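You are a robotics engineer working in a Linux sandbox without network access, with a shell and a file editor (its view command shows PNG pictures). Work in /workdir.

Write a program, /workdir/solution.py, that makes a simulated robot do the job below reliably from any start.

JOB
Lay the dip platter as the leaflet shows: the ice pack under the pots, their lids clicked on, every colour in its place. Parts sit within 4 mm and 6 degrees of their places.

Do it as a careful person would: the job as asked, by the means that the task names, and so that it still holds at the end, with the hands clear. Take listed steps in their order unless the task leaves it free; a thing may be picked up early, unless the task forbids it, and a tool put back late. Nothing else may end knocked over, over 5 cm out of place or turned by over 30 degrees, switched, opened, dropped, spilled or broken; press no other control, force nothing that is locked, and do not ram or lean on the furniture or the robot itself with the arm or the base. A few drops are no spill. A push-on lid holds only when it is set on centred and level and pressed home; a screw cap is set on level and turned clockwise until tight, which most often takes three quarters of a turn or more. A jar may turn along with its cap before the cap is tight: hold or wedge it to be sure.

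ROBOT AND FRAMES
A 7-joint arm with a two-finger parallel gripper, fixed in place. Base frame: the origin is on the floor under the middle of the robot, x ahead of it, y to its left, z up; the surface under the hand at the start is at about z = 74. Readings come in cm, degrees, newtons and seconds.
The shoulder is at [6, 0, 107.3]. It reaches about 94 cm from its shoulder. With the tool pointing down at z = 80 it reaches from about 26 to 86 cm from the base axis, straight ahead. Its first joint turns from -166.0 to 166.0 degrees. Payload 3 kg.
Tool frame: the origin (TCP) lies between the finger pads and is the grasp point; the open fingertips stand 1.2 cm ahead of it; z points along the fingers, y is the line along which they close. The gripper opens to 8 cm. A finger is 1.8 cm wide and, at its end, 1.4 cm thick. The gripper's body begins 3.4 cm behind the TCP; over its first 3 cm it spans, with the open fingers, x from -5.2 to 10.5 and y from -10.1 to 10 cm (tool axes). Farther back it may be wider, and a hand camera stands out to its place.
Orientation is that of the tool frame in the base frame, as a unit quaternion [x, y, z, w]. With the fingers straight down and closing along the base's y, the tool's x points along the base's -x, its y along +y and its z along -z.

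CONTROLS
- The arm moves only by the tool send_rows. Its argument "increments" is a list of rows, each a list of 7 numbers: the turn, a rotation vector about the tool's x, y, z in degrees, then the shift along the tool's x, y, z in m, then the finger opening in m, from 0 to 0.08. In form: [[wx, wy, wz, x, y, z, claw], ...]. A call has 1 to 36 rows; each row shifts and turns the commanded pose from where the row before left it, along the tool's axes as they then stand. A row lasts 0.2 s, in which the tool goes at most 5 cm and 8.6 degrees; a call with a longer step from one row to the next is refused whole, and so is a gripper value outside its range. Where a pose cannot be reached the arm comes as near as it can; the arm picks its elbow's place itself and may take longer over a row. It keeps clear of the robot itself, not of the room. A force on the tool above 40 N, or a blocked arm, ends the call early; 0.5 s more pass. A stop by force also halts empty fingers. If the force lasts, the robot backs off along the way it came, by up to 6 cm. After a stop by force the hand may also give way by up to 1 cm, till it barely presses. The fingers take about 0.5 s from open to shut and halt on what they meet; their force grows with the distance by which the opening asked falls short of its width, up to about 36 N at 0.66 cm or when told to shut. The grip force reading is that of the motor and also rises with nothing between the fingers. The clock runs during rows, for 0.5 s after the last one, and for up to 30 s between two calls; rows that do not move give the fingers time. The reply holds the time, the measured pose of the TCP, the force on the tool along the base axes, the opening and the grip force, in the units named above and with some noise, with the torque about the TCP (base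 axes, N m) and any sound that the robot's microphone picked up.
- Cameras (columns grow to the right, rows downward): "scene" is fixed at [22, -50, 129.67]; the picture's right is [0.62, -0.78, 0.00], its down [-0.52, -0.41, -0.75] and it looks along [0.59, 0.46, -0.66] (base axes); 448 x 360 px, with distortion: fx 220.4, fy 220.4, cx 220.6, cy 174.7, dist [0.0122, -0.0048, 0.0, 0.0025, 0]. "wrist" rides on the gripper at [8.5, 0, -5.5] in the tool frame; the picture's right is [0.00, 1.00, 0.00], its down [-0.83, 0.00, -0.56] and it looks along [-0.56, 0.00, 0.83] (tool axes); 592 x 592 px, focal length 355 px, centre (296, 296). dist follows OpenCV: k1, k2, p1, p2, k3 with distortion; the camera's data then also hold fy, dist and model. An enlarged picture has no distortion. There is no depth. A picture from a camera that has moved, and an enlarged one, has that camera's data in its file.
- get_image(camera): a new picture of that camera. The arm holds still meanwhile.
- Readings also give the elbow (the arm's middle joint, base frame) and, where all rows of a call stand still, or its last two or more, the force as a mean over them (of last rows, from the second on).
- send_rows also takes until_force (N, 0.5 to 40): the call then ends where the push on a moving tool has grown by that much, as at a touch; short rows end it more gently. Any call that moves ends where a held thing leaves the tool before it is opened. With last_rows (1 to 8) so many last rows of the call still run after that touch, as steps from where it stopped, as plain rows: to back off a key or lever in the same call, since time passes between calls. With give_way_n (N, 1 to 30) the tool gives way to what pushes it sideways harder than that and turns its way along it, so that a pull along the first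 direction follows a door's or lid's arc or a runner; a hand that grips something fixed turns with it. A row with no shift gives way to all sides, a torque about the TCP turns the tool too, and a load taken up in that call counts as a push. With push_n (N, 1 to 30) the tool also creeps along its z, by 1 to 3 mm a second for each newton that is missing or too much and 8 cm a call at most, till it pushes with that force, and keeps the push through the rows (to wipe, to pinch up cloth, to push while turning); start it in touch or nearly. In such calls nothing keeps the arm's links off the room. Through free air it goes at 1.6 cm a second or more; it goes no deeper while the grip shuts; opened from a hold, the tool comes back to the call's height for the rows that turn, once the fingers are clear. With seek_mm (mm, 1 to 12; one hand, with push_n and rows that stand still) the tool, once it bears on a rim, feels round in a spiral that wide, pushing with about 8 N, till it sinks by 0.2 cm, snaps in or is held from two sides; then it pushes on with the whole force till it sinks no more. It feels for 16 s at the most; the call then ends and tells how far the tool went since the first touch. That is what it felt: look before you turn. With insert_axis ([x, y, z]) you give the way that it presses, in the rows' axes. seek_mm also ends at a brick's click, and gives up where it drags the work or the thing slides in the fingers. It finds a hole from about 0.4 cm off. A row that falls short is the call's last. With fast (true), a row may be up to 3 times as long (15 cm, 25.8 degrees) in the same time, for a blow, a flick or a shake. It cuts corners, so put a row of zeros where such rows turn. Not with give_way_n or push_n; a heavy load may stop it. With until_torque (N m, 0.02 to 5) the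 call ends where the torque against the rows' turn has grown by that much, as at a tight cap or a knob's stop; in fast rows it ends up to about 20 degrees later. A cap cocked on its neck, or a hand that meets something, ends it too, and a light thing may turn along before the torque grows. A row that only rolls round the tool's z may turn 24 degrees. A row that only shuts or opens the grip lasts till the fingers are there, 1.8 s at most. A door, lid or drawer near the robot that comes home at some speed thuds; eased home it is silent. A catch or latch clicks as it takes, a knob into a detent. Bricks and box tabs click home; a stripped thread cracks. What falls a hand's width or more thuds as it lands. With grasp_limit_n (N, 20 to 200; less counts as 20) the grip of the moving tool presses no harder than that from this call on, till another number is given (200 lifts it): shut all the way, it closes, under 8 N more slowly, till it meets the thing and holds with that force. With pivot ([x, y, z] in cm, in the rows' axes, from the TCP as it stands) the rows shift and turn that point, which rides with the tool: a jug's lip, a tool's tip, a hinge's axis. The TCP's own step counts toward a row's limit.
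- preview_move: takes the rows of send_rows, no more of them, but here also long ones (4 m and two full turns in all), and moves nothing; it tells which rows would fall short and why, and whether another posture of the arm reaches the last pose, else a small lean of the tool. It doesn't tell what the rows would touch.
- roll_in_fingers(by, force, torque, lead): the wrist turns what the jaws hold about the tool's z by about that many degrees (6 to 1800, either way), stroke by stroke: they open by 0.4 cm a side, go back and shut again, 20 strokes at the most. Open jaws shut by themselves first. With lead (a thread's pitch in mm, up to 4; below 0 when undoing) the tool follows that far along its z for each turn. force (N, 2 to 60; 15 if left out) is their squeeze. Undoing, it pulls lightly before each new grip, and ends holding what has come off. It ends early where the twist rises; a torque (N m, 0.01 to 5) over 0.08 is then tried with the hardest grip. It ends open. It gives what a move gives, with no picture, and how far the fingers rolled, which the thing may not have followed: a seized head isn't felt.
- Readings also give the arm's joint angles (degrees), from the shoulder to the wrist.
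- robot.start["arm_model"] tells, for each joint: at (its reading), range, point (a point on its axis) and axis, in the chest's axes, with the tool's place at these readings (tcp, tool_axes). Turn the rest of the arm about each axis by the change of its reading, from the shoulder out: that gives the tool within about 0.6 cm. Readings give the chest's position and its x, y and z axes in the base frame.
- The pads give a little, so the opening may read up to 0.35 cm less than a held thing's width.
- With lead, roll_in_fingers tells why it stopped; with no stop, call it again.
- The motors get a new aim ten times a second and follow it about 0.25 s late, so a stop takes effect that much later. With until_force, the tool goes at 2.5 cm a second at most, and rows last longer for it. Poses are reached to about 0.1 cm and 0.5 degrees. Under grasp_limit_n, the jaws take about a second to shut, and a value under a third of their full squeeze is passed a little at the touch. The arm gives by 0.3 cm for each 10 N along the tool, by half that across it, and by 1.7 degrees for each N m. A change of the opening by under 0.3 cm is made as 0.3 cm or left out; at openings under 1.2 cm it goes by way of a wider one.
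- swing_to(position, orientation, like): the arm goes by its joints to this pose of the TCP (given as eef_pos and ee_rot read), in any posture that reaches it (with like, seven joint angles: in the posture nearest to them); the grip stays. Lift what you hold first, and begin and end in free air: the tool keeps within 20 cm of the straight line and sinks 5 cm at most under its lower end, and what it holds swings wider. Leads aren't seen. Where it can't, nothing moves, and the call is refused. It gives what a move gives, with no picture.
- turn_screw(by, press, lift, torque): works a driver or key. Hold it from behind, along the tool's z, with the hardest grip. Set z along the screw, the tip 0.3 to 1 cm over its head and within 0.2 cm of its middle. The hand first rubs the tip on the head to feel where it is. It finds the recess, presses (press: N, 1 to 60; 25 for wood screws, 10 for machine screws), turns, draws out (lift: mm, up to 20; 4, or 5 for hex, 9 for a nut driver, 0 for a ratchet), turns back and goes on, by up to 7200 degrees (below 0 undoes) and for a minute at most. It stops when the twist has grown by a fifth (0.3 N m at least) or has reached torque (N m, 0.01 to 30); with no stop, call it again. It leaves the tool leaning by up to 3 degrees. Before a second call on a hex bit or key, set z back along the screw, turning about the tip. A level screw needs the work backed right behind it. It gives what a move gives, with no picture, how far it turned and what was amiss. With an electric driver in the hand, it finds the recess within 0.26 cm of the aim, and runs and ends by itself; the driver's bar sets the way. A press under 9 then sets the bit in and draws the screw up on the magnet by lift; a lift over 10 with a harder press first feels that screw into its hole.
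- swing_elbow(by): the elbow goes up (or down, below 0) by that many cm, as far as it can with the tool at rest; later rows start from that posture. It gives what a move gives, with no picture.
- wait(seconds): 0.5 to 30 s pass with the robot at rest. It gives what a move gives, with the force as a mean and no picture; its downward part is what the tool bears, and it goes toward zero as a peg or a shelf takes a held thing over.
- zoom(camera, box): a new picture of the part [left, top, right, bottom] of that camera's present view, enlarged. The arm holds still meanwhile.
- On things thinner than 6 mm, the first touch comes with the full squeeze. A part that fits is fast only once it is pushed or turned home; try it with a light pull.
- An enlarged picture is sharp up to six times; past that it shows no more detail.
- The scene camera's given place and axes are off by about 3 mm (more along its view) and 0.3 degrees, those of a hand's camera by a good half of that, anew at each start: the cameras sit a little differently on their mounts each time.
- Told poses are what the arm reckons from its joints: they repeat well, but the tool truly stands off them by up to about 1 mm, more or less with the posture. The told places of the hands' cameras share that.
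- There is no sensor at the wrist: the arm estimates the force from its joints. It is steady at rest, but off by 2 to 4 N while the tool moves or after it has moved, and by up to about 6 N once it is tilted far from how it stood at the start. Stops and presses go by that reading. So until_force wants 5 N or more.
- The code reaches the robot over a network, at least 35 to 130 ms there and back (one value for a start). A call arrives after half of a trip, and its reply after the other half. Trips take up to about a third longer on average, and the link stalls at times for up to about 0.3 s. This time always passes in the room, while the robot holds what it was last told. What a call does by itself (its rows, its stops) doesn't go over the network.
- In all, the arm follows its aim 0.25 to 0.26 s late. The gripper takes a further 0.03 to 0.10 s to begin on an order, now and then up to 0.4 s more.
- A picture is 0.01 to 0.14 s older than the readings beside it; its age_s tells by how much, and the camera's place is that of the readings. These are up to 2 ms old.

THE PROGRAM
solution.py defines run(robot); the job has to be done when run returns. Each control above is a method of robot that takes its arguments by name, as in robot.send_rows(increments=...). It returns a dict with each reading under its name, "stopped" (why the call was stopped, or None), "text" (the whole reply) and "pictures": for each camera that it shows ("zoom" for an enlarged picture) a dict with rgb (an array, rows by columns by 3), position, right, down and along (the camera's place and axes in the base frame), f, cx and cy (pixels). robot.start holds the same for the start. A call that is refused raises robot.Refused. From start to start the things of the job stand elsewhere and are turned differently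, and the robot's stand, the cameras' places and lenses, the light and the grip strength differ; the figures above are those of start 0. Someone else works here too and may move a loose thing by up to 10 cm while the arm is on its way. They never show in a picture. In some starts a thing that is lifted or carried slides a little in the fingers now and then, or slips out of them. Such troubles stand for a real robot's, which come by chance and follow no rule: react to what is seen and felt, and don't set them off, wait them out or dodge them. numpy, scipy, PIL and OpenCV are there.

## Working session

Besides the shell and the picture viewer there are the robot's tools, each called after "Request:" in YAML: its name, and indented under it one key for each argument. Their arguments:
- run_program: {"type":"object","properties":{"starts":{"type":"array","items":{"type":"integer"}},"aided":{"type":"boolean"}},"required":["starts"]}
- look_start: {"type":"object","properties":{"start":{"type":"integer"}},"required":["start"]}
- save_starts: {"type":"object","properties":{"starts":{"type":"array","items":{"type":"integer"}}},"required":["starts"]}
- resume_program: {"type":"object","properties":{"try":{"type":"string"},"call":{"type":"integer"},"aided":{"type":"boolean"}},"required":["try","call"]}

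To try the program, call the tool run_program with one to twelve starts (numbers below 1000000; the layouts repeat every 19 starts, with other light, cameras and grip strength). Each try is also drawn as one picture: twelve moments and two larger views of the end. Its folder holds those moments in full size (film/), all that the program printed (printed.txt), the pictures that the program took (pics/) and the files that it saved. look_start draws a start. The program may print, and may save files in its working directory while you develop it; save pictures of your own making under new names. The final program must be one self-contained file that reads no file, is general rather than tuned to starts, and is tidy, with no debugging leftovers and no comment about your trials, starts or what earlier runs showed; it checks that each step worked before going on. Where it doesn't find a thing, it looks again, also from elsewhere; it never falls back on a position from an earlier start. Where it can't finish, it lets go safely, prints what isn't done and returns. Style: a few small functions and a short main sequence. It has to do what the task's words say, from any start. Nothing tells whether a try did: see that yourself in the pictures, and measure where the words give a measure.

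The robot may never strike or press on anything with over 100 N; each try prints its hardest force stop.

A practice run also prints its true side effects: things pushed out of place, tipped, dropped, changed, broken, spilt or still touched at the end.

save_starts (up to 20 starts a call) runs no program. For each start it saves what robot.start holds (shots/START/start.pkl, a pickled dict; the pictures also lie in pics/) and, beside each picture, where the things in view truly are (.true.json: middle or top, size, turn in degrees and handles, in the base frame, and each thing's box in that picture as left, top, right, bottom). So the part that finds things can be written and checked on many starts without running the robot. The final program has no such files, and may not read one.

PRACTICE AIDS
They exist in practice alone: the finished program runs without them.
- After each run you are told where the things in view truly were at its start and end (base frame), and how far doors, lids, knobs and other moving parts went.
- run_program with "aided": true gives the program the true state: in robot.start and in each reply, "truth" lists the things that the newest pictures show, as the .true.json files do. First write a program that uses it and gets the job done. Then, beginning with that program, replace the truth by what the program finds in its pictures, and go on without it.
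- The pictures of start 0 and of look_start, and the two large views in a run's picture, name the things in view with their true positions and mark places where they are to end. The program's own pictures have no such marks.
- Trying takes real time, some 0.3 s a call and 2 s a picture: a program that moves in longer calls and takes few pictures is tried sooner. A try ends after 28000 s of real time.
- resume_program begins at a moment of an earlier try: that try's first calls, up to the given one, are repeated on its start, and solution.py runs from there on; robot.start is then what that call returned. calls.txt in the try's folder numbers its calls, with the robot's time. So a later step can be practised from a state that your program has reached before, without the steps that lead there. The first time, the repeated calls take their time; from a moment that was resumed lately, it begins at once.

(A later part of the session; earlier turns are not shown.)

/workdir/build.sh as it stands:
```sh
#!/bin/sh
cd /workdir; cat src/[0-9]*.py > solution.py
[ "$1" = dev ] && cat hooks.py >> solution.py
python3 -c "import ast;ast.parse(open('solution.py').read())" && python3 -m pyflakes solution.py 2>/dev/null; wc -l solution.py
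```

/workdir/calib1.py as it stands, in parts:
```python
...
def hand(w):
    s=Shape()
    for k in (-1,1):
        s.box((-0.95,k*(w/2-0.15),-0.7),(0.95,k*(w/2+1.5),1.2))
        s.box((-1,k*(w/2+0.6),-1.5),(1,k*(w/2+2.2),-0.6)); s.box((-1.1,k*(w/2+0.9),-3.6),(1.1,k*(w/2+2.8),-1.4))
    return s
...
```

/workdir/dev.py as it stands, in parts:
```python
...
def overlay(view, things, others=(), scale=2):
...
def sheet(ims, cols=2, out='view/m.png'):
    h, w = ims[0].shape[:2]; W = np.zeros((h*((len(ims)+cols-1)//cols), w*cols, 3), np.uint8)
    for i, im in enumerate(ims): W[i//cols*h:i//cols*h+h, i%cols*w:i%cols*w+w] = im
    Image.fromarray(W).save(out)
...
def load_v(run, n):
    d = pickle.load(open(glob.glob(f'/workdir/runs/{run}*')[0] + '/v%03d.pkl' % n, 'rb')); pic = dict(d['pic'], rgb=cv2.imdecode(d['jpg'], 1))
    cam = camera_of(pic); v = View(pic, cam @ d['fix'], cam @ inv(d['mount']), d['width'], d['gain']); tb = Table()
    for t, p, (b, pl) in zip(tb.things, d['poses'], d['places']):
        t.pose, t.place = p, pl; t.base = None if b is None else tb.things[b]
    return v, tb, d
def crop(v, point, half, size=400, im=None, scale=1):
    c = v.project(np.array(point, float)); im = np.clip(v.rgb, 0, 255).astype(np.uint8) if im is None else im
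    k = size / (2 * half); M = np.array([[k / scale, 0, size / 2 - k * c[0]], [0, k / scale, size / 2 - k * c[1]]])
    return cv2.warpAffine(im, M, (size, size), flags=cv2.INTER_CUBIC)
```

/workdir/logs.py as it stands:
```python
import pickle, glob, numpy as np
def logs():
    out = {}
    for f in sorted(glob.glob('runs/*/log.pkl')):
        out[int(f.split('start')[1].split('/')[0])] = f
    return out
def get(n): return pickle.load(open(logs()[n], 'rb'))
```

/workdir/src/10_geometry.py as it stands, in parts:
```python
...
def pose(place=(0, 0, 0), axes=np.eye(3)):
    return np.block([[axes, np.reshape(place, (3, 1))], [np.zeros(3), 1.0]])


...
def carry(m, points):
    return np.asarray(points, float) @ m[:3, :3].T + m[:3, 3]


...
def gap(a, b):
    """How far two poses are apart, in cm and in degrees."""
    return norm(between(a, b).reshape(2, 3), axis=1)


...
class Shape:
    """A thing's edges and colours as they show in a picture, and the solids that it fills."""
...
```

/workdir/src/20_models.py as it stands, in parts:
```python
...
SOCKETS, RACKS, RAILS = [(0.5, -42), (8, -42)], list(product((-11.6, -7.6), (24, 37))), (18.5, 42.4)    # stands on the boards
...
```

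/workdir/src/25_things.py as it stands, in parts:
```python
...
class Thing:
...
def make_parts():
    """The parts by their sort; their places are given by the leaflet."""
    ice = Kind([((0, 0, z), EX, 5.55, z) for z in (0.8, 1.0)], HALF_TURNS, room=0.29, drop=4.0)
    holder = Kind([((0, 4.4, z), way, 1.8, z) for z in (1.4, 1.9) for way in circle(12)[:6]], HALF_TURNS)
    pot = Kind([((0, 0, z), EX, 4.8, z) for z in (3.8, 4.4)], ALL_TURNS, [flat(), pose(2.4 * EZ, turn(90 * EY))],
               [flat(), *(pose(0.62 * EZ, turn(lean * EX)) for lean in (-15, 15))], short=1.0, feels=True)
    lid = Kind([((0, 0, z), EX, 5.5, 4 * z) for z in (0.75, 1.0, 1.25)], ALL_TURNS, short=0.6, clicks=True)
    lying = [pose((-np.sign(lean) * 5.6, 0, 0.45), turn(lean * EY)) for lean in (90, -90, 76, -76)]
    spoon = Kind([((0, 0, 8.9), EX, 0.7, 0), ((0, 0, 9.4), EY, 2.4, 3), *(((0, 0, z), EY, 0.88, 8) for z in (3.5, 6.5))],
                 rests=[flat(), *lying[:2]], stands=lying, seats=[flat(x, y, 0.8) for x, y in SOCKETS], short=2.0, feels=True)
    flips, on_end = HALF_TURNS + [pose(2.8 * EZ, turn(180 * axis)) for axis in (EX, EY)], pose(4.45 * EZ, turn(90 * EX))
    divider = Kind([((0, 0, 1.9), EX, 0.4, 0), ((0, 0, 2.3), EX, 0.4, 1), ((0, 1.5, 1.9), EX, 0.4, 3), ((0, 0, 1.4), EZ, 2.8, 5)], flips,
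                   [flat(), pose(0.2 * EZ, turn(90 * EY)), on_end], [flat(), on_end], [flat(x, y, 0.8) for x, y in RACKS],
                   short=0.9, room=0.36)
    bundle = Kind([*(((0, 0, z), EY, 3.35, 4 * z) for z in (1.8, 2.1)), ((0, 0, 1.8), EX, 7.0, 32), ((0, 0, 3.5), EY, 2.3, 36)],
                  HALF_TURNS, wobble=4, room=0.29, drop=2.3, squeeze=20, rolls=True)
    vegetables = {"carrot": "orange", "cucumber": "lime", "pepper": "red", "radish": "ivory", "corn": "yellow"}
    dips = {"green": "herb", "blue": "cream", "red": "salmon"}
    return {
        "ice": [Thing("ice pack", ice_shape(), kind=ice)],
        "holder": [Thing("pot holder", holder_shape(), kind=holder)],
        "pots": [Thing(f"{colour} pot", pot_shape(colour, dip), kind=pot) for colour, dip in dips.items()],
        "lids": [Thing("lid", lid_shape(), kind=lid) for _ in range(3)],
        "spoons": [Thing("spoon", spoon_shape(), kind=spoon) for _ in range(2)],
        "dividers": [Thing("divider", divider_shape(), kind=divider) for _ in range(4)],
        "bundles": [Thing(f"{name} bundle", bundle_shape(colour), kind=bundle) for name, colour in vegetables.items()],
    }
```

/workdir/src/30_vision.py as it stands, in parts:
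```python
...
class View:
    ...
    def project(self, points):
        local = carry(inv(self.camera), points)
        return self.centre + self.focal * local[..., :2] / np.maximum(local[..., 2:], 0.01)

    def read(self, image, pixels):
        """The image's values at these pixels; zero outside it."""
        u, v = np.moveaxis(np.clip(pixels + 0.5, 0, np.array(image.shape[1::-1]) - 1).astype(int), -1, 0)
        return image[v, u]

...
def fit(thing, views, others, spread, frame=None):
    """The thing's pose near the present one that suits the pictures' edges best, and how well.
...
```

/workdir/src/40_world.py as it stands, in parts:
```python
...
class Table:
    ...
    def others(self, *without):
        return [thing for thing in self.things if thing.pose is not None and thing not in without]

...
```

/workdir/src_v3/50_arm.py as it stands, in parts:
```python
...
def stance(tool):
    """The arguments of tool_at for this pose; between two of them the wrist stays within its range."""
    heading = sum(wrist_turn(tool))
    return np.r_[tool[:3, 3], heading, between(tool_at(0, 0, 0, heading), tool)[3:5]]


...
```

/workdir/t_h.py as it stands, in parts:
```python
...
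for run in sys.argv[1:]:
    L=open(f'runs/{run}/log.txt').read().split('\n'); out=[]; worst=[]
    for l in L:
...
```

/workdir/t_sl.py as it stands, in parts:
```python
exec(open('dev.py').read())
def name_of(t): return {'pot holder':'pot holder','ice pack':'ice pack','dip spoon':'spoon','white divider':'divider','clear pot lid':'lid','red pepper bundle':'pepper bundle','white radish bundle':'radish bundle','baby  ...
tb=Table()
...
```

```bash
cd /workdir && cat dev.py | head -70; cat mk_resume.py; cat e1.py
```

```text
import glob, pickle, json, time, sys, os
for f in sorted(glob.glob('/workdir/src/[0-9]*.py')): exec(compile(open(f).read(), f, 'exec'))
from PIL import Image
from logs import get
np.set_printoptions(precision=2, suppress=True, linewidth=170)
CAM = pose((8.5,0,-5.5), np.array([[0,1,0],[-0.8267,0,-0.5626],[-0.5626,0,0.8267]]).T)
def overlay(view, things, others=(), scale=2):
    im = cv2.resize(np.clip(view.rgb,0,255).astype(np.uint8), None, fx=scale, fy=scale, interpolation=cv2.INTER_CUBIC)
    for t in things:
        eye = carry(inv(t.pose), view.camera[:3,3]); p, w, ok, _ = t.shape.outline(eye)
        ok &= ~t.shape.hides(eye, p, -0.05); P = carry(t.pose, p[ok])
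        P = P[~view.hidden(P, [o for o in list(things)+list(others) if o is not t] + [view.hand]*(t.name!='fingers'))]
        for a in view.project(P):
            if abs(a).max() < 3000: cv2.circle(im, tuple(np.round(((a+.5)*scale-.5)*16).astype(int)), 20, (255,0,255), -1, cv2.LINE_AA, 4)
    return im
def sheet(ims, cols=2, out='view/m.png'):
    h, w = ims[0].shape[:2]; W = np.zeros((h*((len(ims)+cols-1)//cols), w*cols, 3), np.uint8)
    for i, im in enumerate(ims): W[i//cols*h:i//cols*h+h, i%cols*w:i%cols*w+w] = im
    Image.fromarray(W).save(out)
def truth(layout):
    T = []
    for f in ('scene', 'wrist'):
        for t in json.load(open(f'/workdir/shots/{layout}/pics/000_{f}.true.json'))['things']:
            if not any(t['name']==u['name'] and t['centre']==u['centre'] for u in T): T.append(t)
    return T
def start_of(layout): return pickle.load(open(f'/workdir/shots/{layout}/start.pkl','rb'))
def reading(s): return pose(s['eef_pos'], Rotation.from_quat(s['ee_rot']).as_matrix())
def tpose(t): return flat(t['centre'][0], t['centre'][1], t['foot_top_z'][0], t['yaw']+90)
def load_v(run, n):
    d = pickle.load(open(glob.glob(f'/workdir/runs/{run}*')[0] + '/v%03d.pkl' % n, 'rb')); pic = dict(d['pic'], rgb=cv2.imdecode(d['jpg'], 1))
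    cam = camera_of(pic); v = View(pic, cam @ d['fix'], cam @ inv(d['mount']), d['width'], d['gain']); tb = Table()
    for t, p, (b, pl) in zip(tb.things, d['poses'], d['places']):
        t.pose, t.place = p, pl; t.base = None if b is None else tb.things[b]
    return v, tb, d
def crop(v, point, half, size=400, im=None, scale=1):
    c = v.project(np.array(point, float)); im = np.clip(v.rgb, 0, 255).astype(np.uint8) if im is None else im
    k = size / (2 * half); M = np.array([[k / scale, 0, size / 2 - k * c[0]], [0, k / scale, size / 2 - k * c[1]]])
    return cv2.warpAffine(im, M, (size, size), flags=cv2.INTER_CUBIC)
"""usage: mk_resume.py RUN PIC exp.py : dev build that takes its state from a picture of an earlier run"""
import sys, pickle, glob, base64, os
run, n, exp = sys.argv[1], int(sys.argv[2]), sys.argv[3]
d = pickle.load(open(glob.glob(f'/workdir/runs/{run}*')[0] + '/v%03d.pkl' % n, 'rb'))
d = {k: v for k, v in d.items() if k not in ('jpg', 'pic', 'truth')}
os.system('./build.sh dev >/dev/null')
with open('solution.py', 'a') as f:
    f.write('\nimport base64\n_S = _pk.loads(base64.b64decode(%r))\n' % base64.b64encode(pickle.dumps(d)))
    f.write('''
def _state(robot):
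    arm = Arm.__new__(Arm); _D['arm'] = arm; table = Table()
    arm.robot, arm.load, arm.heard = robot, None, ''
    arm.note(robot.wait(seconds=0.5)); arm.aim = arm.pose; arm.opening = round(arm.width, 1)
    arm.mount, arm.camera_fix, arm.gain, arm.squeeze = _S['mount'], _S['fix'], _S['gain'], 32
    for t, p, (b, pl) in zip(table.things, _S['poses'], _S['places']):
        t.pose, t.place = p, pl; t.base = None if b is None else table.things[b]
    for sort in ('pots', 'bundles'):
        if table.parts[sort][0].base: table.parts[sort].sort(key=lambda t: t.place[1, 3])
    for t in table.things:
        if t.base: t.base.fitting.append(t); t.laid = bool(in_place(t))
    if _S['load']:
        k, at, seen = _S['load']; part = table.things[k]
        twin = min(part.kind.twins, key=lambda w: gap(part.goal @ w @ inv(at), arm.pose)[1])
        arm.load = Load(part, at, arm.width, arm.width + 1, twin); arm.opening = 0.0; arm.load.view = arm.look()
    return arm, table
def _run(robot): experiment(*_state(robot))
''')
    f.write(open(exp).read())
def hook_on(arm, load, err):
    tool = shifted(load.target, err)
    way = unit(np.cross(EZ, tool[:3, 1]))
    low = pose(load.part.goal[:3, 3] + 2.4 * way + err)
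    def tilted(angle, by):
        return shifted(nudged(low, np.r_[0, 0, 0, angle * np.cross(EZ, way)]) @ inv(low) @ tool, by)
    arm.move_exactly(tilted(10, 0.3 * way + 1.3 * EZ))
    left = arm.lower(1.1, 0.2)
    a = arm.follow([shifted(arm.aim, -0.2 * k * way) for k in (1, 2, 3)], until_force=6)
    by = arm.aim[:3, 3] - tilted(10, 0)[:3, 3]
    b = arm.follow([tilted(angle, by) for angle in (8, 6, 4, 2, 0)], until_force=6)
    c = arm.follow([shifted(tool, (arm.aim - tool)[2, 3] * EZ)], until_force=6)
    return left, a, by @ way, by[2], b, c, arm.lower(arm.pose[2, 3] - tool[2, 3] + 0.1, 0.2)

def experiment(arm, table):
    load = arm.load
    for dx, dy in [(0, 0), (0.16, 0), (-0.16, 0), (0, 0.16), (0, -0.16), (0.14, 0.14), (-0.14, -0.14), (0.14, -0.14), (-0.14, 0.14), (0, 0)]:
        aim_again(arm, table, load)
        ax = flat(yaw=stance(load.target)[3])[:3, :3]
        r = hook_on(arm, load, ax @ (dx, dy, 0))
        r1 = arm.robot.wait(seconds=0.5)
        print(dx, dy, np.array(r, float), arm.force, arm.heard, [t['centre'] for t in r1.get('truth', []) if 'red dip' in t['name'] or 'platter' in t['name']])
        arm.move(shifted(arm.aim, 1.3 * EZ), 0.5)
        arm.move(within_reach(shifted(load.target, 5.5 * EZ)), 1.5)
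```

```bash
cd /workdir && export OMP_NUM_THREADS=1 && cat > q.py <<'E'
exec(open('dev.py').read())
ims=[]
for run,n in [('022_start67',73),('022_start67',83),('022_start67',101),('021_start48',83),('022_start67',26),('022_start67',27)]:
    v,tb,d=load_v(run,n); print(run,n,d['width'], stance(v.hand.pose).round(1))
    ims.append(crop(v, v.hand.pose[:3,3], 110, 420))
sheet(ims,3)
E
python q.py
```

```text
022_start67 73 0.7 [ 81.2  22.7  84.2 -44.9  -5.2  -5.6]
022_start67 83 2.23 [ 45.2  31.5  75.4  29.7 -18.3  32.7]
022_start67 101 2.23 [ 37.8  27.3  75.4 210.4  22.7 -38.7]
021_start48 83 0.7 [ 81.4  22.6  84.3 -44.9  -5.2  -5.2]
022_start67 26 2.28 [ 86.3  27.8  84.6  45.3  21.4 -21.4]
022_start67 27 2.28 [ 44.9  31.7  82.5  30.  -22.7  39.9]
```

View /workdir/view/m.png

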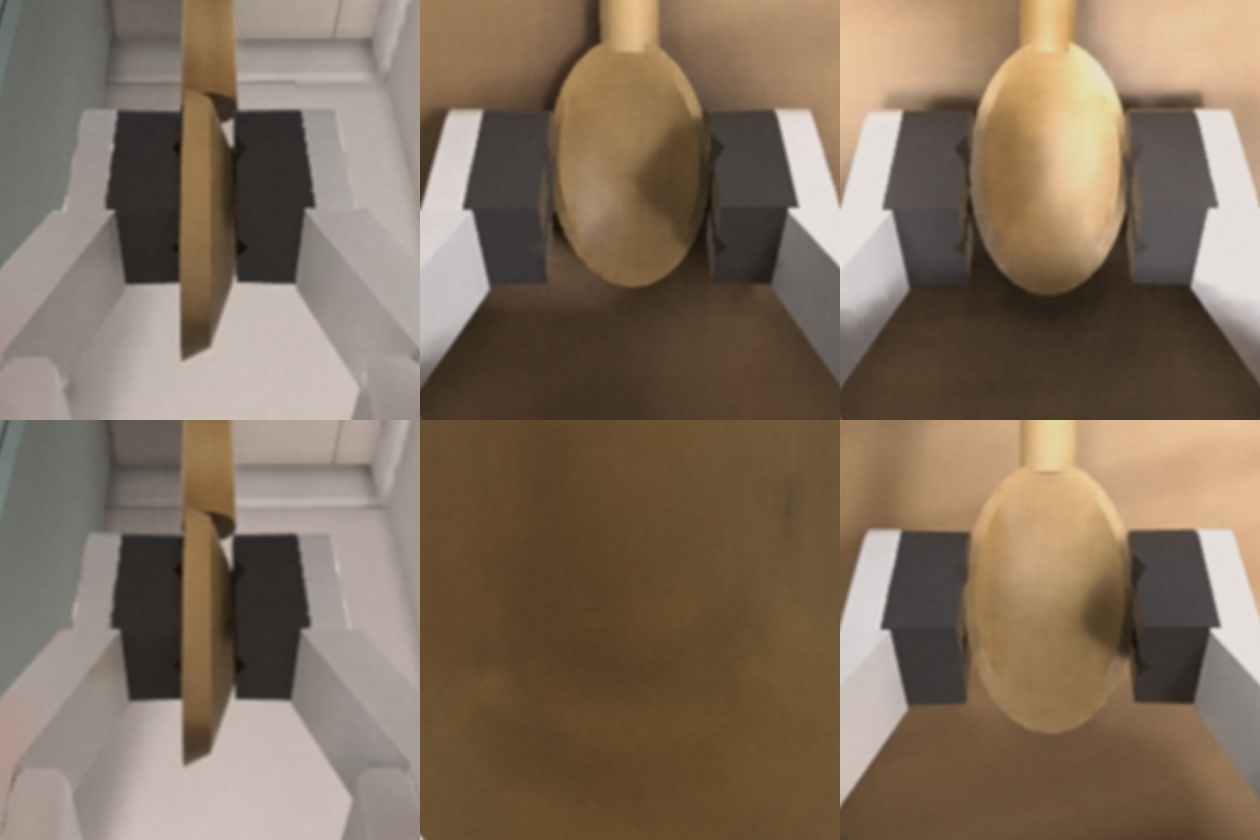

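```bash
cd /workdir && export OMP_NUM_THREADS=1 && cat > q.py <<'E'
exec(open('dev.py').read())
import re
TN={'dip spoon':'spoon','white divider':'divider','bamboo platter':'platter'}
H={'platter':4.8,'ice pack':1.8,'pot holder':2.8,'spoon':11.2,'divider':2.8}
def err(d,name,at,S):
    c=[t for t in d['truth'] if TN.get(t['name'],t['name'].replace(' dip',''))==name]
    if not c: return None
    mid=carry(at,(0,0,H.get(name,5.2)/2)); t=min(c,key=lambda t:norm(mid-t['centre']))
    return (mid-t['centre'])@S[:3,:3]
res={}
for run in sorted(glob.glob('runs/02[012]_*')):
    for line in open(run+'/log.txt'):
        if ' inhand ' not in line: continue
        n=int(line.split()[0]); v,tb,d=load_v(run[5:],n)
        if not d['load']: continue
        part=tb.things[d['load'][0]]
        if part.name not in ('pot holder','divider','ice pack'): continue
        S=tb.boards.pose; tool=v.hand.pose; part.pose=tool@d['load'][1]
        if gap(part.pose,part.goal)[0]>12: continue
        e0=err(d,part.name,part.pose,S)
        at,q=fit(part,[v],[],(0.15,0.15,0.15,1,1,1),tool)
        e1=err(d,part.name,at,S)
        b,qb=fit(part.base,[v],tb.others(part.base),(0.45,0.45,0.08,0.01,0.01,1.2))
        eb=err(d,'platter',b,S)
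        if e0 is None or eb is None: continue
        res.setdefault(part.name,[]).append(np.r_[(e0-eb),(e1-eb)])
        if part.name=='pot holder': print(run[5:],n,(e0-eb),(e1-eb),round(q,2),round(qb,2))
for k,r in res.items():
    r=np.array(r); print(k,len(r),'mean',r.mean(0),'median abs',np.median(abs(r),0),'90%',np.percentile(abs(r),90,axis=0))
E
python q.py
```

```text
020_start39 16 [-0.03  0.    0.02] [-0.    0.    0.02] 0.93 0.87
020_start40 16 [-0.07  0.    0.05] [-0.01  0.04  0.05] 0.89 0.82
020_start46 16 [0.07 0.01 0.03] [0.07 0.01 0.03] 0.82 0.75
021_start39 16 [-0.14  0.03 -0.06] [0.01 0.03 0.01] 0.93 0.85
021_start39 17 [-0.03  0.03 -0.19] [0.05 0.02 0.05] 0.94 0.79
021_start41 15 [-0.03 -0.03  0.13] [-0.01 -0.01  0.08] 0.8 0.76
021_start44 27 [-0.04  0.04 -0.01] [-0.03  0.03  0.03] 0.9 0.86
021_start48 16 [-0.07  0.02 -0.01] [-0.    0.06  0.01] 0.84 0.77
022_start42 15 [0.05 0.05 0.08] [0.05 0.02 0.06] 0.85 0.73
022_start43 15 [ 0.1  -0.03  0.03] [ 0.11 -0.01  0.  ] 0.87 0.84
022_start65 15 [0.18 0.05 0.1 ] [0.11 0.03 0.08] 0.88 0.81
022_start65 16 [0.15 0.03 0.05] [0.06 0.01 0.03] 0.87 0.81
022_start65 17 [0.14 0.05 0.05] [0.01 0.03 0.03] 0.86 0.8
022_start65 18 [0.17 0.05 0.1 ] [0.   0.03 0.08] 0.86 0.81
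022_start65 26 [0.06 0.1  0.09] [0.01 0.1  0.12] 0.92 0.84
022_start67 15 [-0.    0.05  0.03] [0.02 0.05 0.02] 0.84 0.8
ice pack 11 mean [0.02 0.09 0.05 0.02 0.08 0.01] median abs [0.04 0.1  0.03 0.04 0.1  0.05] 90% [0.11 0.14 0.08 0.11 0.13 0.07]
pot holder 16 mean [0.03 0.03 0.03 0.03 0.03 0.04] median abs [0.07 0.03 0.05 0.02 0.03 0.03] 90% [0.16 0.05 0.11 0.09 0.05 0.08]
divider 64 mean [-0.08 -0.02  0.06 -0.05 -0.03  0.09] median abs [0.12 0.04 0.04 0.07 0.04 0.08] 90% [0.31 0.09 0.28 0.38 0.09 0.28]
```

```bash
cd /workdir && export OMP_NUM_THREADS=1 && python - <<'E'
s=open('q.py').read()
s=s.replace("if part.name not in ('pot holder','divider','ice pack'): continue","if part.name=='lid' or 'bundle' in part.name or 'SLID' in line: continue")
s=s.replace("(0.15,0.15,0.15,1,1,1)","SEATING").replace("eb=err(d,'platter',b,S)","eb=err(d,part.base.name,b,S)")
s=s.replace("res.setdefault(part.name,[]).append(np.r_[(e0-eb),(e1-eb)])","res.setdefault(part.name.split()[-1],[]).append(np.r_[(e0-eb)[:2],(e1-eb)[:2],((e0+e1)/2-eb)[:2],q])")
s=s.replace("if part.name=='pot holder': print","if 0: print")
s=s.replace("print(k,len(r),'mean',r.mean(0),'median abs',np.median(abs(r),0),'90%',np.percentile(abs(r),90,axis=0))","print(k,len(r),'\\n mean',r.mean(0),'\\n rms ',np.sqrt((r**2).mean(0)),'\\n 90% ',np.percentile(abs(r),90,axis=0))")
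open('q.py','w').write(s)
E
python q.py; grep -h "go_in\|plan " runs/022_start4[23]/log.txt runs/022_start65/log.txt | grep -A1 "plan divider" | grep go_in | awk '{printf "%.2f ", $5}'
```

```text
pack 10 
 mean [0.02 0.09 0.03 0.09 0.03 0.09 0.85] 
 rms  [0.07 0.12 0.07 0.12 0.07 0.12 0.85] 
 90%  [0.11 0.16 0.12 0.15 0.12 0.15 0.9 ]
holder 15 
 mean [0.04 0.03 0.03 0.03 0.03 0.03 0.87] 
 rms  [0.1  0.04 0.05 0.04 0.07 0.04 0.87] 
 90%  [0.16 0.05 0.09 0.05 0.1  0.05 0.93]
pot 33 
 mean [0.02 0.01 0.05 0.02 0.04 0.02 0.79] 
 rms  [0.08 0.07 0.08 0.06 0.08 0.05 0.79] 
 90%  [0.12 0.11 0.13 0.09 0.12 0.09 0.83]
spoon 20 
 mean [0.01 0.1  0.01 0.09 0.01 0.1  0.55] 
 rms  [0.07 0.17 0.06 0.16 0.07 0.17 0.57] 
 90%  [0.1  0.32 0.11 0.27 0.1  0.3  0.8 ]
divider 49 
 mean [-0.03 -0.03  0.01 -0.04 -0.01 -0.04  0.86] 
 rms  [0.22 0.05 0.19 0.06 0.2  0.06 0.86] 
 90%  [0.23 0.08 0.16 0.09 0.21 0.09 0.92]
0.11 0.14 1.60 0.09 1.64 0.09 4.10 0.10 0.14 0.09 0.11 0.10 0.03 0.06 
```

```bash
cd /workdir && export OMP_NUM_THREADS=1 && cat > q.py <<'E'
exec(open('dev.py').read())
def changes(self, before, height):
    rows, columns = self.rgb.shape[:2]
    pixels = np.dstack(np.meshgrid(np.arange(columns), np.arange(rows)))
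    rays = np.dstack([(pixels - self.centre) / self.focal, np.ones((rows, columns))]) @ self.camera[:3, :3].T
    ground = self.camera[:3, 3] + rays * (self.camera[2, 3] - height) / np.maximum(-rays[..., 2:], 0.05)
    old = cv2.remap(before.rgb, np.float32(before.project(ground)), None, cv2.INTER_LINEAR, borderMode=cv2.BORDER_REPLICATE)
    old *= np.median(self.rgb / (old + 1), (0, 1))
    box = np.ones((5, 5))
    return np.maximum(self.rgb - cv2.dilate(old, box), cv2.erode(old, box) - self.rgb).max(2)
ims=[]
for a,b in [(105,5),(106,6),(107,7)]:
    v,tb,d=load_v('022_start67',a); o,_,_=load_v('022_start67',b)
    print(gap(v.camera,o.camera))
    ch=changes(v,o,75)
    ims.append(np.clip(v.rgb,0,255).astype(np.uint8)); ims.append(cv2.applyColorMap(np.clip(ch*8,0,255).astype(np.uint8),cv2.COLORMAP_JET)[...,::-1])
ims=[cv2.resize(i,(480,480)) for i in ims]
sheet(ims[0::2]+ims[1::2],3)
E
python q.py
```

```text
[0.04 0.38]
[0.26 0.29]
[0.12 0.15]
```

View /workdir/view/m.png

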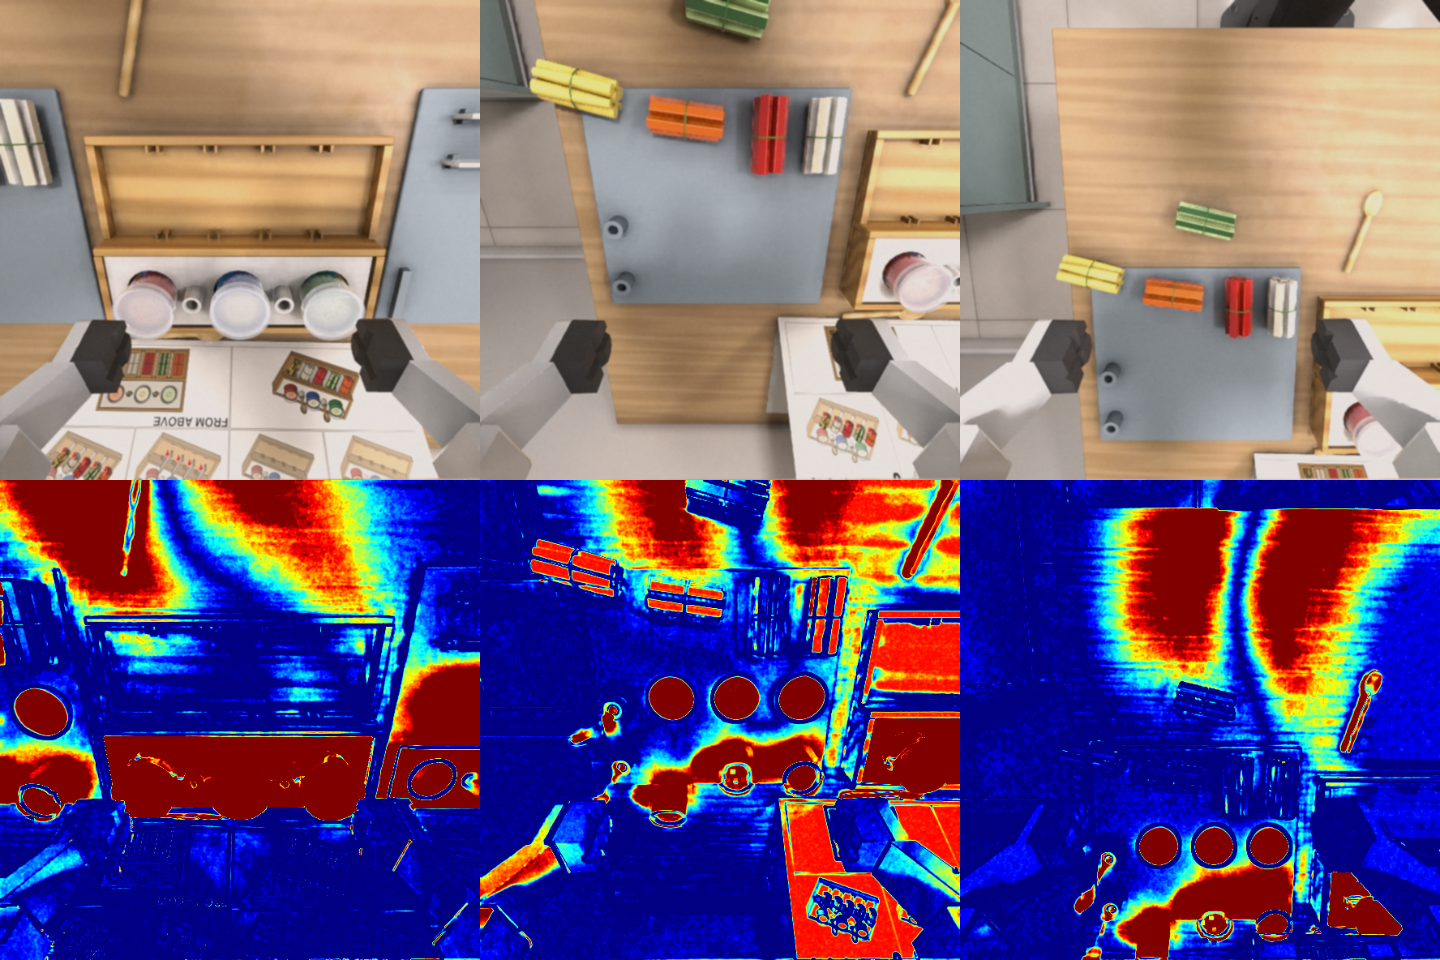

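```bash
cd /workdir && export OMP_NUM_THREADS=1 && python - <<'E'
s=open('q.py').read()
s=s.replace("""    old *= np.median(self.rgb / (old + 1), (0, 1))
    box = np.ones((5, 5))
    return np.maximum(self.rgb - cv2.dilate(old, box), cv2.erode(old, box) - self.rgb).max(2)""","""    new, old = (np.log(image + 10) - cv2.GaussianBlur(np.log(image + 10), (0, 0), 4) for image in (self.rgb, old))
    box = np.ones((5, 5))
    return 300*np.maximum(new - cv2.dilate(old, box), cv2.erode(old, box) - new).max(2)""")
open('q.py','w').write(s)
E
python q.py
```

```text
[0.04 0.38]
[0.26 0.29]
[0.12 0.15]
```

View /workdir/view/m.png

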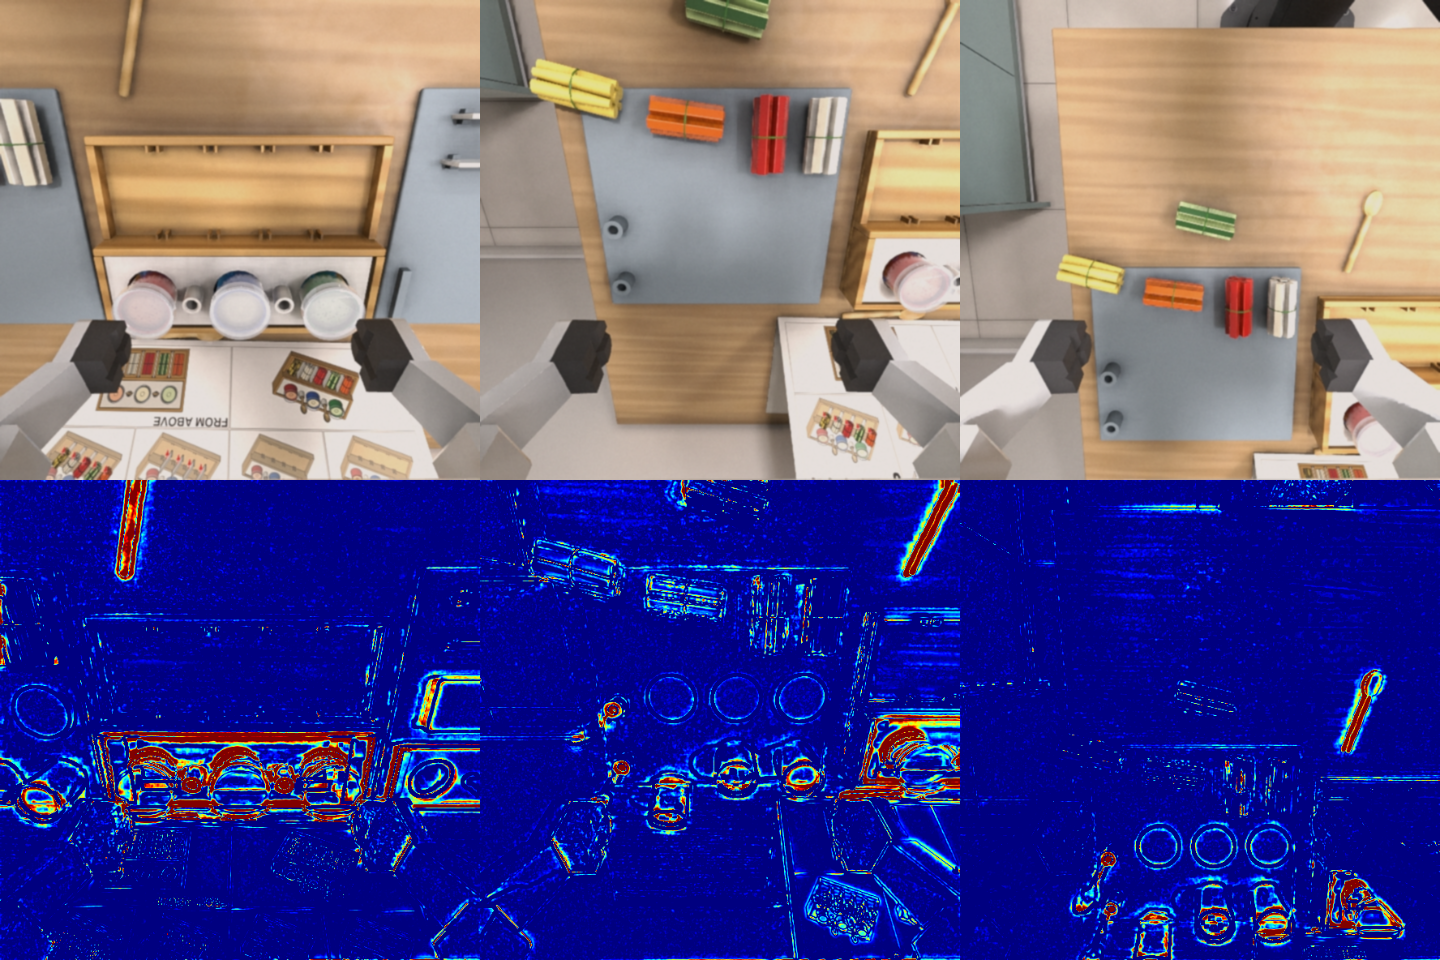

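```bash
cd /workdir && export OMP_NUM_THREADS=1 && cat > q2.py <<'E'
exec(open('dev.py').read())
ims=[]
for n in (91,92,89,90):
    v,tb,d=load_v('022_start65',n); S=tb.boards.pose
    sh=Shape()
    for x,y in RACKS:
        for dy,dx in product((-3,3),(-1,1)):
            sh.box((x+0.25*dx,y+dy-0.3,0.8),(x+0.55*dx,y+dy+0.3,1.8),'tu',spacing=0.15)
    im=overlay(v,[Thing('p',sh,S)],scale=3)
    ims.append(crop(v,carry(S,(-9.6,30,1)),130 if n==91 else 100,600,im,3))
sheet(ims,2)
E
python q2.py
```

```text
(no output)
```

View /workdir/view/m.png

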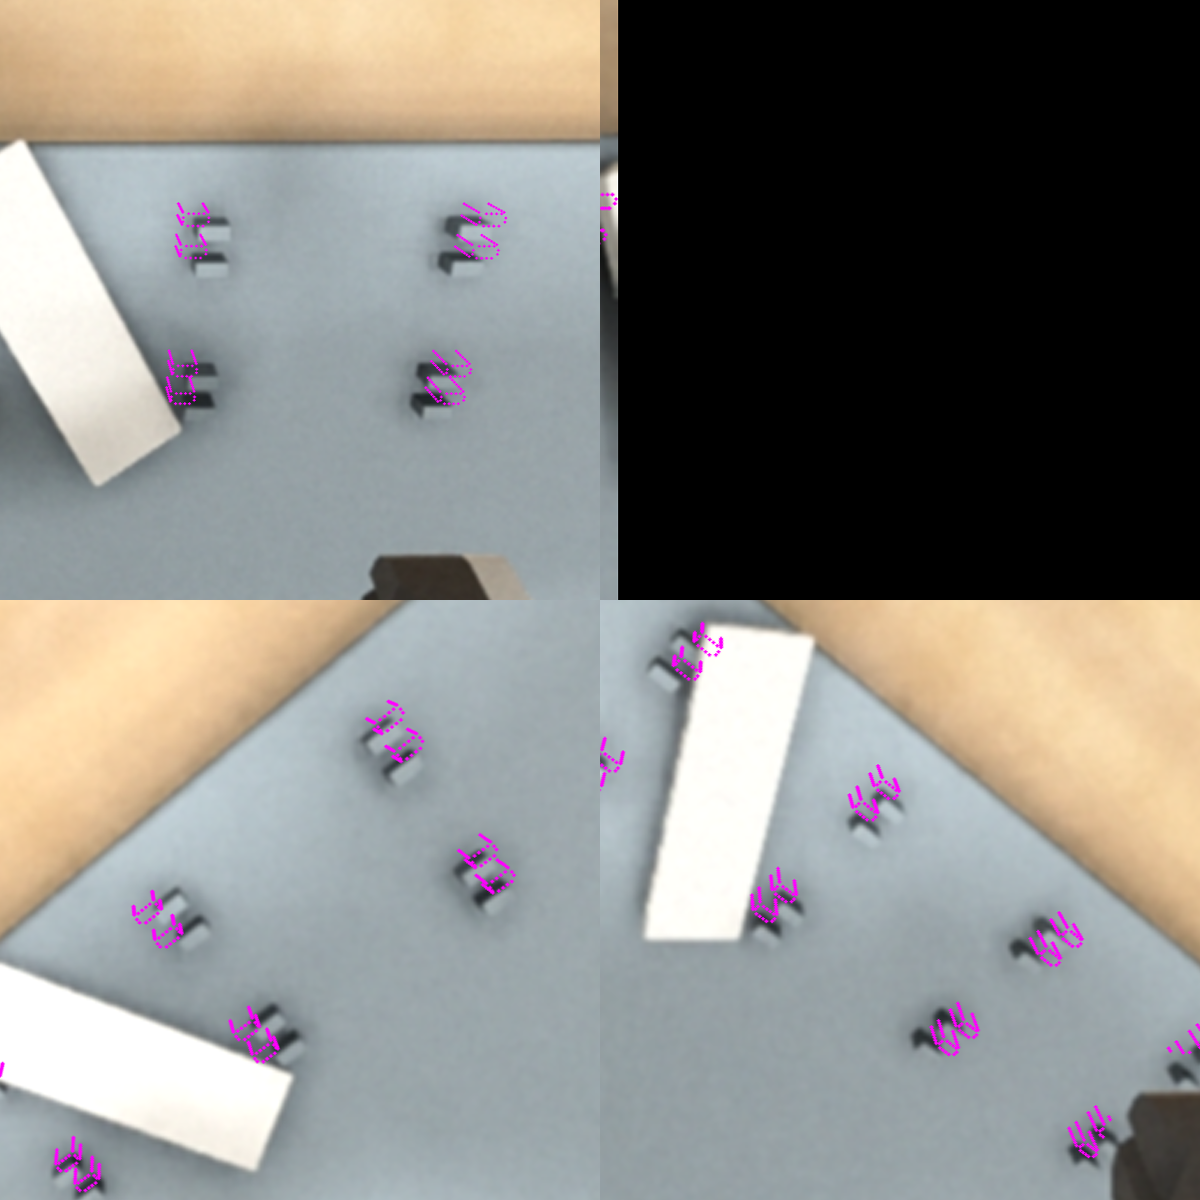

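```bash
cd /workdir && export OMP_NUM_THREADS=1 && cat > q2.py <<'E'
exec(open('dev.py').read())
V=[load_v('022_start65',n) for n in (91,89,90)]; vs=[v[0] for v in V]; S=V[0][1].boards.pose
out=[]
for dy0,h,w,t in product((2.5,2.6,2.7),(0.6,0.8,1.0),(0.4,0.5),(0.3,0.4,0.5)):
    sh=Shape(0.5)
    for x,y in RACKS:
        if y<30: continue
        for dy,dx in product((-dy0,dy0),(-1,1)):
            sh.box((x+0.25*dx,y+dy-w,0.8),(x+(0.25+t)*dx,y+dy+w,0.8+h),'tu',spacing=0.2)
    at,q=fit(Thing('p',sh,S),vs,[],(0.4,0.3,0.1,.01,.01,.01))
    out.append((q,dy0,h,w,t,(inv(S)@at)[:3,3]))
for o in sorted(out,key=lambda o:-o[0])[:6]: print(o)
E
python q2.py
```

```text
(np.float64(0.45940016448957), 2.7, 1.0, 0.4, 0.4, array([ 0.38, -0.61, -0.04]))
(np.float64(0.44291028404926885), 2.7, 0.8, 0.4, 0.4, array([ 0.4 , -0.59,  0.09]))
(np.float64(0.428919308023565), 2.7, 1.0, 0.4, 0.3, array([ 0.38, -0.61, -0.02]))
(np.float64(0.39021937173852034), 2.7, 0.6, 0.4, 0.3, array([ 0.35, -0.62, -0.13]))
(np.float64(0.38489072366932864), 2.7, 0.6, 0.4, 0.4, array([ 0.41, -0.61, -0.15]))
(np.float64(0.3699546430195342), 2.7, 0.6, 0.4, 0.5, array([ 0.39, -0.62, -0.12]))
```

```bash
cd /workdir && export OMP_NUM_THREADS=1 && sed -i 's/product((2.5,2.6,2.7),(0.6,0.8,1.0),(0.4,0.5),(0.3,0.4,0.5))/product((3.3,3.4,3.5),(0.8,1.0),(0.4,),(0.3,0.4))/; s/if y<30: continue/pass/' q2.py && python q2.py; python - <<'E'
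exec(open('/workdir/dev.py').read())
import re
for run in sorted(glob.glob('/workdir/runs/02[12]_*')):
    xs=[l.split(']')[1].strip(' [') for l in open(run+'/log.txt') if 'search divider True' in l][:4]
    hv=[l for l in open(run+'/log.txt') if 'confirm divider True' in l and 'off' not in l][:2]
    print(run[-10:], [re.sub(r'\s+',' ',l.split(']')[1]) for l in hv])
E
```

```text
(np.float64(0.6215045225934315), 3.4, 0.8, 0.4, 0.3, array([ 0.34,  0.09, -0.41]))
(np.float64(0.6150121033925401), 3.4, 0.8, 0.4, 0.4, array([ 0.38,  0.09, -0.43]))
(np.float64(0.5861562062107836), 3.4, 1.0, 0.4, 0.4, array([ 0.37,  0.09, -0.62]))
(np.float64(0.5859510795994288), 3.4, 1.0, 0.4, 0.3, array([ 0.34,  0.09, -0.58]))
(np.float64(0.5384831466663229), 3.3, 0.8, 0.4, 0.4, array([ 0.35, -0.02, -0.38]))
(np.float64(0.5367218565781305), 3.5, 0.8, 0.4, 0.4, array([ 0.39,  0.14, -0.44]))
21_start39 [' [-11.65 23.91 0.8 ', ' [-11.66 36.91 0.8 ']
21_start41 [' [-11.69 36.99 0.8 ', ' [-7.76 36.96 0.8 ']
21_start44 [' [-11.61 36.93 0.8 ', ' [-7.58 23.94 0.8 ']
21_start48 [' [-11.46 23.95 0.8 ', ' [-7.5 36.96 0.8 ']
22_start42 [' [-7.67 37.04 0.8 ', ' [-11.68 37.01 0.8 ']
22_start43 [' [-11.62 23.93 0.8 ', ' [-7.61 23.92 0.8 ']
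22_start65 [' [-11.39 24.15 0.81', ' [-7.41 24.16 0.86']
22_start67 [' [-7.59 23.96 0.8 ', ' [-7.54 24. 0.8 ']
```

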